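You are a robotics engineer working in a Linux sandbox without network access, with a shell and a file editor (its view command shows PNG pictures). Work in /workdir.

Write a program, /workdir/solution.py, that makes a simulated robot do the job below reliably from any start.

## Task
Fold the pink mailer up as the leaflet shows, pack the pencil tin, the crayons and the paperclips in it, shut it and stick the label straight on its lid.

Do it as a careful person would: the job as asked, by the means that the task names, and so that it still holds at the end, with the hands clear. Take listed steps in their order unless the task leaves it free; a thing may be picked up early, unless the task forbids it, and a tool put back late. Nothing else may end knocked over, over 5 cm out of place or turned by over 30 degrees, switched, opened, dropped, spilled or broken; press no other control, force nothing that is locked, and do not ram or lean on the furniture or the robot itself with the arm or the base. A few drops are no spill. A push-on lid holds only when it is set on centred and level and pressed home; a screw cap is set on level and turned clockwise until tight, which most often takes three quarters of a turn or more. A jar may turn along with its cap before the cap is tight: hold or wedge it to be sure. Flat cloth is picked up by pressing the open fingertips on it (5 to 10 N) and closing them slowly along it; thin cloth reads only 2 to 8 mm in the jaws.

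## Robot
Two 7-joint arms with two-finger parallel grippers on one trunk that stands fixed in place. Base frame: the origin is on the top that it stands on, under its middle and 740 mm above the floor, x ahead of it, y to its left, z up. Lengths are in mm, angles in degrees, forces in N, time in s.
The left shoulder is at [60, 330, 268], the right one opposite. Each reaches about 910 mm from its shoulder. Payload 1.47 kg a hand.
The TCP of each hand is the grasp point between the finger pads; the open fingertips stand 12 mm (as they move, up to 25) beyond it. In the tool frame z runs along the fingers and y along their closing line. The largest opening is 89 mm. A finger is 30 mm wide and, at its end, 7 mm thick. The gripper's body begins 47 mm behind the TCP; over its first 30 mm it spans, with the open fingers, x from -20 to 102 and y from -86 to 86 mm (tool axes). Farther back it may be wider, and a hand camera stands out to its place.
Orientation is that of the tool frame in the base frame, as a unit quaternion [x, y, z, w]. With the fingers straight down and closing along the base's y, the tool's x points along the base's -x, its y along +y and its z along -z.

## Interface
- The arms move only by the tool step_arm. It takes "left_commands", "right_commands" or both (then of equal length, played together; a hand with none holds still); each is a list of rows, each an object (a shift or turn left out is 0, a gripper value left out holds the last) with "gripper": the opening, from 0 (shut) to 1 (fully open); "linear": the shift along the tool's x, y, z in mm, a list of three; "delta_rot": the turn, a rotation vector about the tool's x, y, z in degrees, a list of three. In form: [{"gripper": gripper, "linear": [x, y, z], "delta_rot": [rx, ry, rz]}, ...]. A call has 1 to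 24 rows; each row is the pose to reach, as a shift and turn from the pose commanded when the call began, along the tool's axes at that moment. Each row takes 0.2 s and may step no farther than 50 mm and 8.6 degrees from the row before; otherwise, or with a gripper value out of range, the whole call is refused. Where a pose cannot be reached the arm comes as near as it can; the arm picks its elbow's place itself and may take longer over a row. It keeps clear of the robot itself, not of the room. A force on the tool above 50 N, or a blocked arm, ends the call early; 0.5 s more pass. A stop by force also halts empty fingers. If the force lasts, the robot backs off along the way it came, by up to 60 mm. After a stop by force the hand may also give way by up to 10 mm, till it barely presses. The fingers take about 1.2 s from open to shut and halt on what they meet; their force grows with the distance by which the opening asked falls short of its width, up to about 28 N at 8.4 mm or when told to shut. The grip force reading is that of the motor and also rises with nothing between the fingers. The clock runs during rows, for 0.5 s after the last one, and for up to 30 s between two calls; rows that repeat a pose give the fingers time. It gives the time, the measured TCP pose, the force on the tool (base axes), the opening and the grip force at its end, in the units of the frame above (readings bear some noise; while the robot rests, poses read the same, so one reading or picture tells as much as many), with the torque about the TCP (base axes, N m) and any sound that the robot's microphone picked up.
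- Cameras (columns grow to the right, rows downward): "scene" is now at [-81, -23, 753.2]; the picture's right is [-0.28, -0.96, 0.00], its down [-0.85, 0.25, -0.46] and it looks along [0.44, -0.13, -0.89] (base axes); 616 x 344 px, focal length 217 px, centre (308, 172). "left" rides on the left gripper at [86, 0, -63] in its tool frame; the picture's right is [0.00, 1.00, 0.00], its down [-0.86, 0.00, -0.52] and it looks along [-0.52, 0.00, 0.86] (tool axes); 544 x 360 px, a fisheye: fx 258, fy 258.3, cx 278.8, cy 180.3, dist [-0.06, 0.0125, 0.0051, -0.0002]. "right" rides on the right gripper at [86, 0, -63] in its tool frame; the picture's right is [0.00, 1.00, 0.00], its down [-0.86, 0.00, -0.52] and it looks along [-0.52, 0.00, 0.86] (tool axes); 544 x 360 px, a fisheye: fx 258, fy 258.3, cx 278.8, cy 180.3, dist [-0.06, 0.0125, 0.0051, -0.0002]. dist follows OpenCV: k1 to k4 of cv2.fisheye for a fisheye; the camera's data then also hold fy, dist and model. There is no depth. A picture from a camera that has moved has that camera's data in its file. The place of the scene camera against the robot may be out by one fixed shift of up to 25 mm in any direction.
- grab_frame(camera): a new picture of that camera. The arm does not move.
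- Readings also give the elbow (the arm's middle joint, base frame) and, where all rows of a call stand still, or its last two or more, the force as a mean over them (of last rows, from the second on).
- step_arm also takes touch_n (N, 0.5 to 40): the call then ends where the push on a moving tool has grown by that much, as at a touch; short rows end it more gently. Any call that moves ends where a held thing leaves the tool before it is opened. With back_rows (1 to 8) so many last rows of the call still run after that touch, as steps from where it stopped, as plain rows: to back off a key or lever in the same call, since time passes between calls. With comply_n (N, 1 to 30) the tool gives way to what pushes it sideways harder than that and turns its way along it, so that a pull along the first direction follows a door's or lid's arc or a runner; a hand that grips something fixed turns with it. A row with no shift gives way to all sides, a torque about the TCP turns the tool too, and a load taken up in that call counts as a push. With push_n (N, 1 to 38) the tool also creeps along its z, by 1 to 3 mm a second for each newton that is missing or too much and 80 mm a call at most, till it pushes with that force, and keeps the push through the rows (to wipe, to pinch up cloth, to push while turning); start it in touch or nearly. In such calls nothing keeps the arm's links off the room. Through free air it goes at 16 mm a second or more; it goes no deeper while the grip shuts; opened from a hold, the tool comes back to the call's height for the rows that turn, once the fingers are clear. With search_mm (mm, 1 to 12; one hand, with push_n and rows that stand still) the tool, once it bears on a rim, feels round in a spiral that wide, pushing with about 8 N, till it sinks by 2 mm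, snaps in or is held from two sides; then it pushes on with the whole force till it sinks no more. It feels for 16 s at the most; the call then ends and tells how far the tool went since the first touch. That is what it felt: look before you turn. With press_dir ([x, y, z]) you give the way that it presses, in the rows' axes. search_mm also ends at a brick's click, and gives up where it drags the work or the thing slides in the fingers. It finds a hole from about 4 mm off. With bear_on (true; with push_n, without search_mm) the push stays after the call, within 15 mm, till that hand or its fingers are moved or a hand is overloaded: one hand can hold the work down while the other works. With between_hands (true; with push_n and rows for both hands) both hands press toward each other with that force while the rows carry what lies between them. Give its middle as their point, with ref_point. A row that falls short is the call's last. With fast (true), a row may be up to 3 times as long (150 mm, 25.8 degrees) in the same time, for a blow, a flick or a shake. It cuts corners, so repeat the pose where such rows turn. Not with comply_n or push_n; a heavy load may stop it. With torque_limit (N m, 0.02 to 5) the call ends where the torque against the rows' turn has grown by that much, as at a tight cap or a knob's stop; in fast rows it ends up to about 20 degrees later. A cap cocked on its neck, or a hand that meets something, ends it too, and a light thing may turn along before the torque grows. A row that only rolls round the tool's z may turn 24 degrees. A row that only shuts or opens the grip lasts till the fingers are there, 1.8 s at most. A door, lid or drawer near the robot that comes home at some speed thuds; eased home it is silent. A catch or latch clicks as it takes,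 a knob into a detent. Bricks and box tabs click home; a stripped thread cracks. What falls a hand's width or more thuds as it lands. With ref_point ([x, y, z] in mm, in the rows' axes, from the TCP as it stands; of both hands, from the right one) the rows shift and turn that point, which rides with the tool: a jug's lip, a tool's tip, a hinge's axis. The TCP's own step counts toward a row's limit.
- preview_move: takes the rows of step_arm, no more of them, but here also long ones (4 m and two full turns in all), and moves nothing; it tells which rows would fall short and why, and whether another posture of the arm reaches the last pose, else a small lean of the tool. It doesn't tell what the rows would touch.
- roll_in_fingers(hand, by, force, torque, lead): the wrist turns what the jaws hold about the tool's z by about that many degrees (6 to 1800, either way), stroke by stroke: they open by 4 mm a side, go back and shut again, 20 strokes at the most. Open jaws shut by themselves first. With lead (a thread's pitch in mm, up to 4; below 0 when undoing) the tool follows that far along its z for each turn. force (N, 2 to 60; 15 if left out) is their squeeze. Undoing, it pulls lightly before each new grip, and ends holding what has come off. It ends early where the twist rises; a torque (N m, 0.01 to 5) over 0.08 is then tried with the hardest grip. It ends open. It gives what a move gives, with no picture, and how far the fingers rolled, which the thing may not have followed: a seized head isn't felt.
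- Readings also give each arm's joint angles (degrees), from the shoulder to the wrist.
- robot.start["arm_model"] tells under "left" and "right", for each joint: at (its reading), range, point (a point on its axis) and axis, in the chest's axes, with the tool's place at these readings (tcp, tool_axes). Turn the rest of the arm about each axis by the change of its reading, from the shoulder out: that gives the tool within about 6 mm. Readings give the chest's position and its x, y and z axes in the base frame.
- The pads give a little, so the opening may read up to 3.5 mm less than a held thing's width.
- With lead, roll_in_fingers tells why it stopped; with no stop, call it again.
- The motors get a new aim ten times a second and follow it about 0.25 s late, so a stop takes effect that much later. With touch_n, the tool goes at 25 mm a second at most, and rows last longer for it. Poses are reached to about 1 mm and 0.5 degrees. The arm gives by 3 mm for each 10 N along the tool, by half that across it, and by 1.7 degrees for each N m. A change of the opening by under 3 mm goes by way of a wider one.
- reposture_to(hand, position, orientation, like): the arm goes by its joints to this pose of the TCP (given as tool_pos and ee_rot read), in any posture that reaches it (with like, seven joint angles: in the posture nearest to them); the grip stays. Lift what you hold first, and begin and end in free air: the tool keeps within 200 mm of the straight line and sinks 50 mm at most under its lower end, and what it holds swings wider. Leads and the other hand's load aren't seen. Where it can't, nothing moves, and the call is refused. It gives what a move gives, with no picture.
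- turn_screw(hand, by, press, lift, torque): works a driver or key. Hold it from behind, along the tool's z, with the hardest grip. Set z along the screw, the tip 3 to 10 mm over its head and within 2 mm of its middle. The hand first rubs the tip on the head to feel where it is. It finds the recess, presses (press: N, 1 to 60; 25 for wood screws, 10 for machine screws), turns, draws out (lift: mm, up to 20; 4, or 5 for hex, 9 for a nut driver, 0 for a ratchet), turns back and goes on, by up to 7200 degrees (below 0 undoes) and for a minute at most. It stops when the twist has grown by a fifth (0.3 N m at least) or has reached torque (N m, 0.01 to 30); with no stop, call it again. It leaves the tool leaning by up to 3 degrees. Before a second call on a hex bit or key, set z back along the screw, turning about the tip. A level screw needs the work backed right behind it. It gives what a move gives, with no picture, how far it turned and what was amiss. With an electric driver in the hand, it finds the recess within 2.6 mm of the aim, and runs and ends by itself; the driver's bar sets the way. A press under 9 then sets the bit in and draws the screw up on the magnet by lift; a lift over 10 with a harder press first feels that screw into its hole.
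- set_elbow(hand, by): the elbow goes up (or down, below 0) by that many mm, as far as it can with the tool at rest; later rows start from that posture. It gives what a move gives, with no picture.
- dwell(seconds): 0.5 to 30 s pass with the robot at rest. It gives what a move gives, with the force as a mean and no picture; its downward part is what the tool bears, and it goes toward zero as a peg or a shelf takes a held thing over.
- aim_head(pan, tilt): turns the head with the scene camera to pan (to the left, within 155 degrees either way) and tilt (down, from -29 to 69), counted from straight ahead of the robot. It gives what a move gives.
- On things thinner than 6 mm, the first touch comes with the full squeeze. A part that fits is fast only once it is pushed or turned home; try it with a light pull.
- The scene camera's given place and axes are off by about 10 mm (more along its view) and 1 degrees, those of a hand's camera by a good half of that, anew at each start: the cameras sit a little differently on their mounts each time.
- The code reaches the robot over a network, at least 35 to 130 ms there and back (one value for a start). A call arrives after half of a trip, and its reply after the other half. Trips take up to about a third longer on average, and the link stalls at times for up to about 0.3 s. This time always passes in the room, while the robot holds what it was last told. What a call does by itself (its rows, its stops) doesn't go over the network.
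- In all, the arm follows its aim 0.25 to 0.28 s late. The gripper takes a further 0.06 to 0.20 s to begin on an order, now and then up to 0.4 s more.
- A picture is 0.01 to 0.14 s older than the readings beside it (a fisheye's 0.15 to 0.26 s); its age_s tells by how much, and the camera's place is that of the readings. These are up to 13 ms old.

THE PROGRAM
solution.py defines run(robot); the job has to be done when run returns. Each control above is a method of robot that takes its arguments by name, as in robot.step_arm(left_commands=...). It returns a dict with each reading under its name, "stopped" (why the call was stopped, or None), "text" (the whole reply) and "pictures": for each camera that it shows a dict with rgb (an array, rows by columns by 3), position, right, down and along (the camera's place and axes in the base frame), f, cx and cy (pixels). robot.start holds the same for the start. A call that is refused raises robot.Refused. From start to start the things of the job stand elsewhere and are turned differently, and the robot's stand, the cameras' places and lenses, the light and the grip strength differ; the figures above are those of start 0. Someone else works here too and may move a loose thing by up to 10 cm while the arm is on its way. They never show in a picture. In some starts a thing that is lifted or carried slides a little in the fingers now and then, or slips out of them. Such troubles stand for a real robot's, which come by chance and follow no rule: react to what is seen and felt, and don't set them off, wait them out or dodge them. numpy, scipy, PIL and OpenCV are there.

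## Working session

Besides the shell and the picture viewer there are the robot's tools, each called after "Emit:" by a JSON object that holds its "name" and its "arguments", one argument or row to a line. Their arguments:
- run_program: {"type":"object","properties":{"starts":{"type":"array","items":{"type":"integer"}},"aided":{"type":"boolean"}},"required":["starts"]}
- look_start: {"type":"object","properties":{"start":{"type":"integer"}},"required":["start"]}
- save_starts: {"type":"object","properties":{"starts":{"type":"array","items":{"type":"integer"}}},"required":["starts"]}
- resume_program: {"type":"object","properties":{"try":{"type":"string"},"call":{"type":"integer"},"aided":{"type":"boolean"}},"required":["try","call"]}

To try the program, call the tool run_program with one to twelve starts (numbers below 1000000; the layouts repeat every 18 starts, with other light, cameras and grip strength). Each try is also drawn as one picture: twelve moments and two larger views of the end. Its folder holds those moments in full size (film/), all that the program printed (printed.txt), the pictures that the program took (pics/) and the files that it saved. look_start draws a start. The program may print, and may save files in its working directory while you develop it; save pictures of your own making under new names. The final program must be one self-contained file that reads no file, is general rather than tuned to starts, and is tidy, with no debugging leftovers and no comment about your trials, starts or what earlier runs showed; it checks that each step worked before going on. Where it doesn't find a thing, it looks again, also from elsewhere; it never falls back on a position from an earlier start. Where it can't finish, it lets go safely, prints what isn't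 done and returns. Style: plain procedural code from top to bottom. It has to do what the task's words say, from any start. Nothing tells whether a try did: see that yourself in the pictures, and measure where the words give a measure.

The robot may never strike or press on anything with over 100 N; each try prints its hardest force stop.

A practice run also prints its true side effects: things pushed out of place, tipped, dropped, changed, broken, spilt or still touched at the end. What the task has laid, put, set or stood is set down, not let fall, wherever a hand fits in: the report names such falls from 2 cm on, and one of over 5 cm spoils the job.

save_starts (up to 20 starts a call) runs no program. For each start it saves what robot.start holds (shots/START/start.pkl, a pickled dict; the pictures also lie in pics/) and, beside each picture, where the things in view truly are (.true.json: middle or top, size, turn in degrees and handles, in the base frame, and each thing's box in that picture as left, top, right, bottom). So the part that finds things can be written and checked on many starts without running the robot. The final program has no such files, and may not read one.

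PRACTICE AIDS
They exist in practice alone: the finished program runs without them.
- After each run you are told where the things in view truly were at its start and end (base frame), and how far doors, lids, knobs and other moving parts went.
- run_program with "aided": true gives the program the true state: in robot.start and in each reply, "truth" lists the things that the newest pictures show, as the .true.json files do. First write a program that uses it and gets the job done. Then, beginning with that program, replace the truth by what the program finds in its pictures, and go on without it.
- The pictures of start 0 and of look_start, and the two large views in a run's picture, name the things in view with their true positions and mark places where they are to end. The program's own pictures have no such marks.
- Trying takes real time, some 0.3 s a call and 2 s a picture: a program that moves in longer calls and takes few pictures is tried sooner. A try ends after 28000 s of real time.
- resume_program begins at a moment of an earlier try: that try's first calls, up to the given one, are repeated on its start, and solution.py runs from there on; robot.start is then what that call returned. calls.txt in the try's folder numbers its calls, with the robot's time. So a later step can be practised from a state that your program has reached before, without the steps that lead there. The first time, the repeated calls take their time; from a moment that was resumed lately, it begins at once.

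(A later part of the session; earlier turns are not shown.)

```bash
cd /workdir && wc -l dev/*.py && cat b && ls runs | tail -20
```

```text
    20 dev/berth.py
    20 dev/cam.py
   410 dev/core.py
   101 dev/dbg.py
    82 dev/dbg_old.py
    14 dev/dist.py
    19 dev/e1.py
    31 dev/e2.py
    24 dev/e3.py
    23 dev/e4.py
    28 dev/e5.py
    11 dev/ed.py
    21 dev/env.py
    85 dev/fake.py
  1190 dev/job.py
   385 dev/job_old.py
    17 dev/lg.py
   146 dev/lib0.py
     8 dev/lint.py
    23 dev/lk.py
    10 dev/mont.py
    18 dev/rolls.py
   262 dev/see.py
    10 dev/ser.py
  1722 dev/sol_062.py
  1798 dev/sol_063.py
  1836 dev/sol_065.py
    16 dev/t1.py
    11 dev/t2.py
    32 dev/vis.py
    12 dev/x1.py
    36 dev/x2.py
    26 dev/x3.py
    53 dev/x4.py
    29 dev/x5.py
     6 dev/x6.py
    14 dev/zz.py
  8549 total
#!/bin/bash
cd /workdir; f=""; for x in "$@"; do f="$f dev/$x.py"; done; cat $f > solution.py; python dev/lint.py; date +%H:%M:%S
064_start33
065_start74
065_start76
065_start77
065_start78
065_start80
065_start81
065_start83
065_start85
065_start86
065_start89
066_start15
066_start33
067_start15
068_start15
068_start51
069_start69
069_start87
069_start88
069_start94
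```

```bash
cd /workdir && cat dev/core.py
```

```text
"""Fold the pink mailer, pack it, shut it and label it.

Lengths are in mm, angles in degrees, forces in N. Poses are 4 x 4 matrices.
The mailer's own frame has its origin on the table under the middle of its floor,
u along its length, v toward its lid and z up.
"""
from types import SimpleNamespace

import cv2
import numpy as np
from scipy.ndimage import label as label_patches, map_coordinates
from scipy.optimize import least_squares
from scipy.spatial import ConvexHull
from scipy.spatial.transform import Rotation

HANDS = ('left', 'right')
OTHER = {'left': 'right', 'right': 'left'}
OPEN = 89.0
U, V, UP = np.eye(3)

st = SimpleNamespace()


class Failed(Exception):
    """A step did not work, and the job cannot go on."""


# ---------------------------------------------------------------- geometry

def sin(degrees):
    return np.sin(np.radians(degrees))


def cos(degrees):
    return np.cos(np.radians(degrees))


def unit(vector):
    vector = np.asarray(vector, float)
    return vector / np.linalg.norm(vector)


def heading(vector):
    return np.degrees(np.arctan2(vector[1], vector[0]))


def wrap(angle, period=360):
    return (angle + period / 2) % period - period / 2


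def pose(place=(0, 0, 0), axes=np.eye(3)):
    result = np.eye(4)
    result[:3, :3] = axes
    result[:3, 3] = place
    return result


def spin(vector):
    """Axes turned by a rotation vector."""
    return Rotation.from_rotvec(vector, degrees=True).as_matrix()


def spin_of(axes):
    return Rotation.from_matrix(axes).as_rotvec(degrees=True)


def turn_about(point, vector):
    axes = spin(vector)
    return pose(np.asarray(point, float) - axes @ point, axes)


def flat_pose(x, y, yaw, z=0.0):
    return pose((x, y, z), spin(UP * yaw))


def carry(frame, points):
    return np.asarray(points, float) @ frame[:3, :3].T + frame[:3, 3]


def tool_axes(along, camera):
    """Axes of a hand whose fingers point along one way, with its camera toward another."""
    z = unit(along)
    x = unit(camera - z * np.dot(camera, z))
    return np.column_stack([x, np.cross(z, x), z])


def tip_reach(opening):
    """How far the fingertips stand beyond the TCP: the fingers swing on links 55 mm long."""
    return np.sqrt(55 ** 2 - (opening / 2 - 9) ** 2) - 30


def tips_at(point, axes, opening=0.0, finger=None):
    """The hand's pose and opening that put the middle of the fingertips at a point.

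    With finger (a direction), the inner edge of the fingertip on that side goes there instead.
    """
    side = 0 if finger is None else np.sign(np.dot(finger, axes[:, 1]))
    return pose(point - axes @ [0, side * opening / 2, tip_reach(opening)], axes), opening


# ---------------------------------------------------------------- the arms' postures

def forward(hand, joints):
    """Tool places, tool axes, joint places and joint axes for an array of postures."""
    model = st.model[hand]
    axes = np.tile(np.eye(3), (len(joints), 1, 1))
    shift = np.tile(st.chest, (len(joints), 1))
    points, directions = [], []
    for i, (point, axis) in enumerate(zip(np.array(model['point']), map(unit, model['axis']))):
        points.append(axes @ point + shift)
        directions.append(axes @ axis)
        cross = np.cross(np.eye(3), axis)
        angle = (joints[:, i] - model['at'][i])[:, None, None]
        axes = axes @ (np.eye(3) + sin(angle) * cross + (1 - cos(angle)) * (cross @ cross))
        shift = points[-1] - axes @ point
    return (axes @ model['tcp'] + shift, axes @ np.transpose(model['tool_axes']),
            np.stack(points, 1), np.stack(directions, 1))


def inverse(hand, target, seeds, rounds):
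    """The postures near the seeds that reach a pose, and by how much each one misses it."""
    low, high = np.transpose(st.model[hand]['range'])
    joints = np.array(seeds, float)
    for _ in range(rounds):
        place, axes, points, directions = forward(hand, joints)
        twist = np.radians(spin_of(target[:3, :3] @ axes.transpose(0, 2, 1)))
        error = np.hstack([(target[:3, 3] - place) / 300, twist])
        rates = np.concatenate([np.cross(directions, place[:, None] - points) / 300, directions], 2)
        gram = rates.transpose(0, 2, 1) @ rates + 1e-3 * np.eye(6)
        step = np.degrees(rates @ np.linalg.solve(gram, error[..., None]))[..., 0]
        step /= np.maximum(1, abs(step).max(1, keepdims=True) / 20)
        joints = np.clip(joints + step, low + 3, high - 3)
    return joints, 300 * np.linalg.norm(error, axis=1)


def arm_balls(hand, joints):
    """Balls that fill an arm from its shoulder to its wrist: middles for each posture, and radii."""
    _, axes, points, directions = forward(hand, joints)
    shoulder, upper, elbow, wrist, flange = (points[:, i] for i in (1, 2, 3, 4, 6))
    fore = directions[:, 4] * np.sign(np.sum(directions[:, 4] * (wrist - elbow), 1, keepdims=True))
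    balls = [(shoulder + (upper - shoulder) * part, 65) for part in (0.35, 0.7)] + [(elbow, 70)]
    balls += [(wrist - fore * back, 50) for back in (240, 160, 80, 0)]
    balls += [(flange - axes[:, :, 2] * back, 48) for back in (95, 35)]
    return np.stack([ball[0] for ball in balls], 1), np.array([ball[1] for ball in balls])


def hand_balls(frames, opening):
    """Balls that fill a gripper with its camera and fingers: middles for each pose, and radii."""
    half, tip = opening / 2, tip_reach(min(opening, OPEN))
    balls = np.array([(0, 0, -120, 54), (90, 0, -80, 25)] + [
        (x, side * y, z, radius) for side in (1, -1) for x, y, z, radius in (
            (0, 18, -75, 38), (0, 30 + 0.8 * half, -55, 20), (0, half + 12, tip - 46, 19),
            (7, half + 6, tip - 24, 13), (-7, half + 6, tip - 24, 13), (8, half + 3, tip - 7, 9), (-8, half + 3, tip - 7, 9))])
    return np.array([carry(frame, balls[:, :3]) for frame in frames]), balls[:, 3]


def limb_balls(hand, joints):
    """Both of these together, for the gripper's present opening."""
    arm = arm_balls(hand, joints)
    gripper = hand_balls([pose(*stop) for stop in zip(*forward(hand, joints)[:2])], width(hand))
    return np.concatenate([arm[0], gripper[0]], 1), np.concatenate([arm[1], gripper[1]])


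def block_distance(points, block):
    """Distance of points from a block, given as its pose, half sizes and the radius that rounds it."""
    frame, half, radius = block
    beyond = abs((points - frame[:3, 3]) @ frame[:3, :3]) - half
    return np.linalg.norm(np.maximum(beyond, 0), axis=-1) + np.minimum(beyond.max(-1), 0) - radius


def robot_blocks():
    """The fixed parts of the robot: the arms' columns, and the camera's mast with its foot and head."""
    blocks = [(pose(st.chest * [1, 1, 0.5] + st.model[hand]['point'][0]), (0, 0, 134), 70) for hand in HANDS]
    return blocks + [(pose((-25, 0, 400)), (0, 0, 400), 24), (pose((-10, 0, 40)), (0, 0, 55), 55),
                     (pose((-60, 0, 750)), (0, 0, 0), 90)]


def room(balls, blocks, other=None):
    """For each set of balls, its least distance from some blocks and from the other arm."""
    middles, radii = balls
    gaps = np.min([block_distance(middles, block) for block in blocks], axis=0)
    if other:
        others, sizes = limb_balls(other, posture(other)[None])
        gaps = np.minimum(gaps, (np.linalg.norm(middles[:, :, None] - others[0], axis=-1) - sizes).min(-1))
    return (gaps - radii).min(1)


def arm_room(hand, joints):
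    """For each posture, the arm's least distance from the table, from what stands on it and from the rest of the robot."""
    middles, radii = arm_balls(hand, joints)
    table = pose(-100 * UP), (1000, 1000, 90), 0
    blocks = [table, *robot_blocks(), *st.blocks.values(), *mailer_blocks()]
    return room((middles[:, 2:], radii[2:]), blocks, OTHER[hand])


def hand_room(path, blocks):
    return min(room(hand_balls([target], opening), blocks)[0] for target, opening in path)


def rate_postures(hand, path, inertia=0.04):
    """Postures for the first pose of a path, best first, each with the least margin that it keeps along the path."""
    first = path[0][0]
    model = st.model[hand]
    low, high = np.transpose(model['range'])
    swing = model['axis'][0][2] * heading(first[:3, 3] - 247 * first[:3, 2] - model['point'][0])
    joints = np.array([[swing - elbow, -10, elbow, 125, roll, bend, twist]
                       for elbow in (0, -35, 35, -70, 70)
                       for roll, bend in ((0, 60), (-80, 50), (80, 50), (-80, -40), (80, -40), (0, -30))
                       for twist in (-110, 0, 110)] + [posture(hand)])
    starts, margin = None, np.inf
    for target, _ in path:
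        before = joints
        joints, miss = inverse(hand, target, joints, 30 if starts is None else 12)
        if starts is None:
            starts = before = joints
        margin = np.minimum.reduce([
            np.broadcast_to(margin, miss.shape), 60 - 30 * miss, 130 - abs(joints - before).max(1),
            2 * np.minimum(joints - low, high - joints).min(1) - 6, 2 * abs(joints[:, 5]) + 5,
            arm_room(hand, joints) + 15])
    margin = np.minimum(margin, 45) - (starts[:, 5] < 0) * np.interp(abs(starts[:, 4]), (60, 120), (8, 20))
    cost = (0.15 * abs(starts[:, 2]) + 0.2 * np.maximum(abs(starts[:, 1]) - 40, 0)
            + inertia * abs(starts - posture(hand)).max(1) - margin)
    order = np.argsort(cost)
    return starts[order], margin[order]


# ---------------------------------------------------------------- moving

def note(reply):
    """Keep the readings of a reply. A stop sets both hands' aims back to where they are."""
    st.reading = reply
    st.clicks += reply.get('heard', '').count('click')
    if reply['stopped']:
        st.aim = {hand: tool_pose(hand) for hand in HANDS}
    return reply


def tool_pose(hand):
    return pose(st.reading[hand + '_tool_pos'], Rotation.from_quat(st.reading[hand + '_ee_rot']).as_matrix())


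def posture(hand):
    return np.array(st.reading[hand + '_joint angles'])


def width(hand):
    return st.reading[hand + '_width']


def force(hand):
    return np.array(st.reading.get(hand + '_mean force', st.reading[hand + '_contact_force']))


def move(hand, path, step=40.0, rest=0, **options):
    """Take a hand along a path of (pose, opening) in steps of at most so many mm; tell whether it stopped early.

    The last pose is held for rest more rows, which gives a mean force.
    """
    st.bearing.pop(hand, None)
    rows, last = [], st.aim[hand]
    for target, opening in path:
        shift = target[:3, 3] - last[:3, 3]
        twist = spin_of(last[:3, :3].T @ target[:3, :3])
        count = int(max(np.linalg.norm(shift) / step, np.linalg.norm(twist) / 8)) + 1
        rows += [(pose(last[:3, 3] + shift * part, last[:3, :3] @ spin(twist * part)), opening)
                 for part in np.arange(1, count + 1) / count]
        last = target
    rows += rows[-1:] * rest
    while rows:
        count = len(rows) if len(rows) <= 24 else min(24, len(rows) - rest - 1)
        origin = np.linalg.inv(st.aim[hand])
        commands = [{'linear': (origin @ target)[:3, 3].tolist(),
                     'delta_rot': spin_of((origin @ target)[:3, :3]).tolist(),
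                     'gripper': float(np.clip(opening / OPEN, 0, 1))} for target, opening in rows[:count]]
        reply = note(st.robot.step_arm(**{hand + '_commands': commands}, **options))
        st.opening[hand] = rows[count - 1][1]
        if reply['stopped']:
            if force(OTHER[hand])[2] < st.bearing.get(OTHER[hand], -np.inf) / 2:
                bear_down(OTHER[hand], st.bearing[OTHER[hand]])
            if 'held thing' not in reply['stopped']:
                return True
            gaps = [np.linalg.norm((target - st.aim[hand])[:3] * [50, 50, 50, 1]) for target, _ in rows[:count]]
            count = int(np.argmin(gaps))
        elif any(key.startswith(hand + ' hand out of reach') for key in reply):
            st.aim[hand] = tool_pose(hand)
            return True
        else:
            st.aim[hand] = rows[count - 1][0]
        rows = rows[count:]
    return False


def settle(hand):
    """In free air, take the hand's measured pose for its aim if the two have come apart."""
    gap = np.linalg.inv(st.aim[hand]) @ tool_pose(hand)
    if np.linalg.norm(gap[:3, 3]) > 1 or np.linalg.norm(spin_of(gap[:3, :3])) > 0.5:
        st.aim[hand] = tool_pose(hand)


def shift(hand, by, opening=None, **options):
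    opening = st.opening[hand] if opening is None else opening
    return move(hand, [(pose(by) @ st.aim[hand], opening)], **options)


def grip(hand, opening):
    shift(hand, (0, 0, 0), opening)
    return width(hand)


def wait(seconds):
    note(st.robot.dwell(seconds=seconds))


def pressing(hand, newtons):
    """The options that make a hand press straight down through a move and after it."""
    return {'push_n': newtons, 'bear_on': True, 'press_dir': (-st.aim[hand][2, :3]).tolist()}


def bear_down(hand, newtons):
    """Press straight down on what lies just under the fingertips, and keep pressing."""
    for _ in range(2):
        shift(hand, (0, 0, 0), rest=7, comply_n=2, **pressing(hand, newtons))
        if force(hand)[2] > 0.6 * newtons:
            st.bearing[hand] = newtons
            return
    raise Failed(f'the {hand} hand found nothing to press on')


def reposture(hand, joints, target=None, halvings=2):
    """Go by the joints to a posture, by halves where the tool would swing wide; tell whether the arm got there."""
    track = np.linspace(posture(hand), joints, 13)
    places, axes = forward(hand, track)[:2]
    swing = np.linalg.norm(places - np.linspace(places[0], places[-1], 13), axis=1).max()
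    sink = places[[0, -1], 2].min() - places[:, 2].min()
    if halvings and (swing > 160 or sink > 35):
        return reposture(hand, track[6], None, halvings - 1) and reposture(hand, joints, target, halvings - 1)
    if target is None:
        target = pose(places[-1], axes[-1])
    try:
        reply = note(st.robot.reposture_to(
            hand=hand, position=target[:3, 3].tolist(), like=joints.tolist(),
            orientation=Rotation.from_matrix(target[:3, :3]).as_quat().tolist()))
    except st.robot.Refused:
        way = [pose(*stop) for stop in zip(places[1:-1], axes[1:-1])] + [target]
        return not move(hand, [(stop, st.opening[hand]) for stop in way])
    if not reply['stopped']:
        st.aim[hand] = target
        settle(hand)
    return not reply['stopped']


def routes(hand, goal, load):
    """Ways from the arm's posture to another, as the postures passed on the way, the best one first.

    A load, given by its radius, is kept low and over the table.
    """
    now = posture(hand)

    def raised(joints, by, ahead=0):
        place, axes = forward(hand, joints[None])[:2]
        return inverse(hand, pose(place[0] + (ahead, 0, by), axes[0]), joints[None], 12)[0][0]

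    def upright(joints):
        return np.array([joints[0] + joints[2], -20, 0, 105, joints[4] / 2, 80, joints[6]])

    ways = [[]] + [[raised((now + goal) / 2, *by)] for by in ((80, 0), (180, 0), (0, 70), (0, -70), (60, -130))]
    ways += [[raised(now, up), raised(goal, down)] for up, down in ((100, 100), (60, 200), (200, 60), (220, 220))]
    ways += [[upright((now + goal) / 2)], [raised(now, 150), upright((now + goal) / 2), raised(goal, 150)]]
    costs = []
    for way in ways:
        stops = [now, *way, goal]
        track = np.vstack([np.linspace(a, b, 16) for a, b in zip(stops, stops[1:])])
        places, axes = forward(hand, track)[:2]
        blocks = [*robot_blocks(), *st.blocks.values(), *mailer_blocks()]
        gaps = np.minimum.reduce([
            arm_room(hand, track), room(hand_balls(map(pose, places, axes), width(hand)), blocks, OTHER[hand]),
            room(((places + axes[:, :, 2] * 20)[:, None], load), blocks, OTHER[hand]), places[:, 2] - load - 20])
        from_ends = [gaps[end] + 0.5 * abs(track - track[end]).max(1) for end in (0, -1)]
        lack = np.minimum(np.minimum(*from_ends), 35) - gaps
        hazard = max(40 - table_room(places).min(), 0) / 3 + places[:, 2].max() / 15 if load > 20 else 0
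        costs.append(max(lack.max(), 5) + 2 * len(way) + hazard)
    return [ways[i] for i in np.argsort(costs)]


def travel(hand, path, load=20.0):
    """Bring a hand through free air to the start of a path, in a posture that suits the whole path."""
    target, opening = path[0]
    if abs(opening - st.opening[hand]) > 1:
        grip(hand, opening)
    if len(path) == 1 and np.allclose(target[:3] * [30, 30, 30, 1], st.aim[hand][:3] * [30, 30, 30, 1], atol=4):
        return
    postures, margins = rate_postures(hand, path, load / 500)
    if margins[0] < -25:
        raise Failed(f'the {hand} hand cannot reach its work')
    for attempt in range(6):
        way = routes(hand, postures[0], load)[attempt]
        if all(reposture(hand, joints) for joints in way) and reposture(hand, postures[0], target):
            return
    raise Failed(f'the {hand} arm found no way to its work')


def park(hand, swing=6):
    """Bring a hand, shut, high in front of its own shoulder, where its camera sees that half of the table.

    Swung far outward, the arm stands taller, which takes its elbow out of the other arm's way.
    """
    shoulder = np.array(st.model[hand]['point'][0])
    outward = spin(UP * swing * np.sign(shoulder[1])) @ U
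    reach, height = (340, 340) if swing < 60 else (400, 510)
    travel(hand, [(pose(shoulder + reach * outward + height * UP, tool_axes(-UP, outward)), 0)])
```

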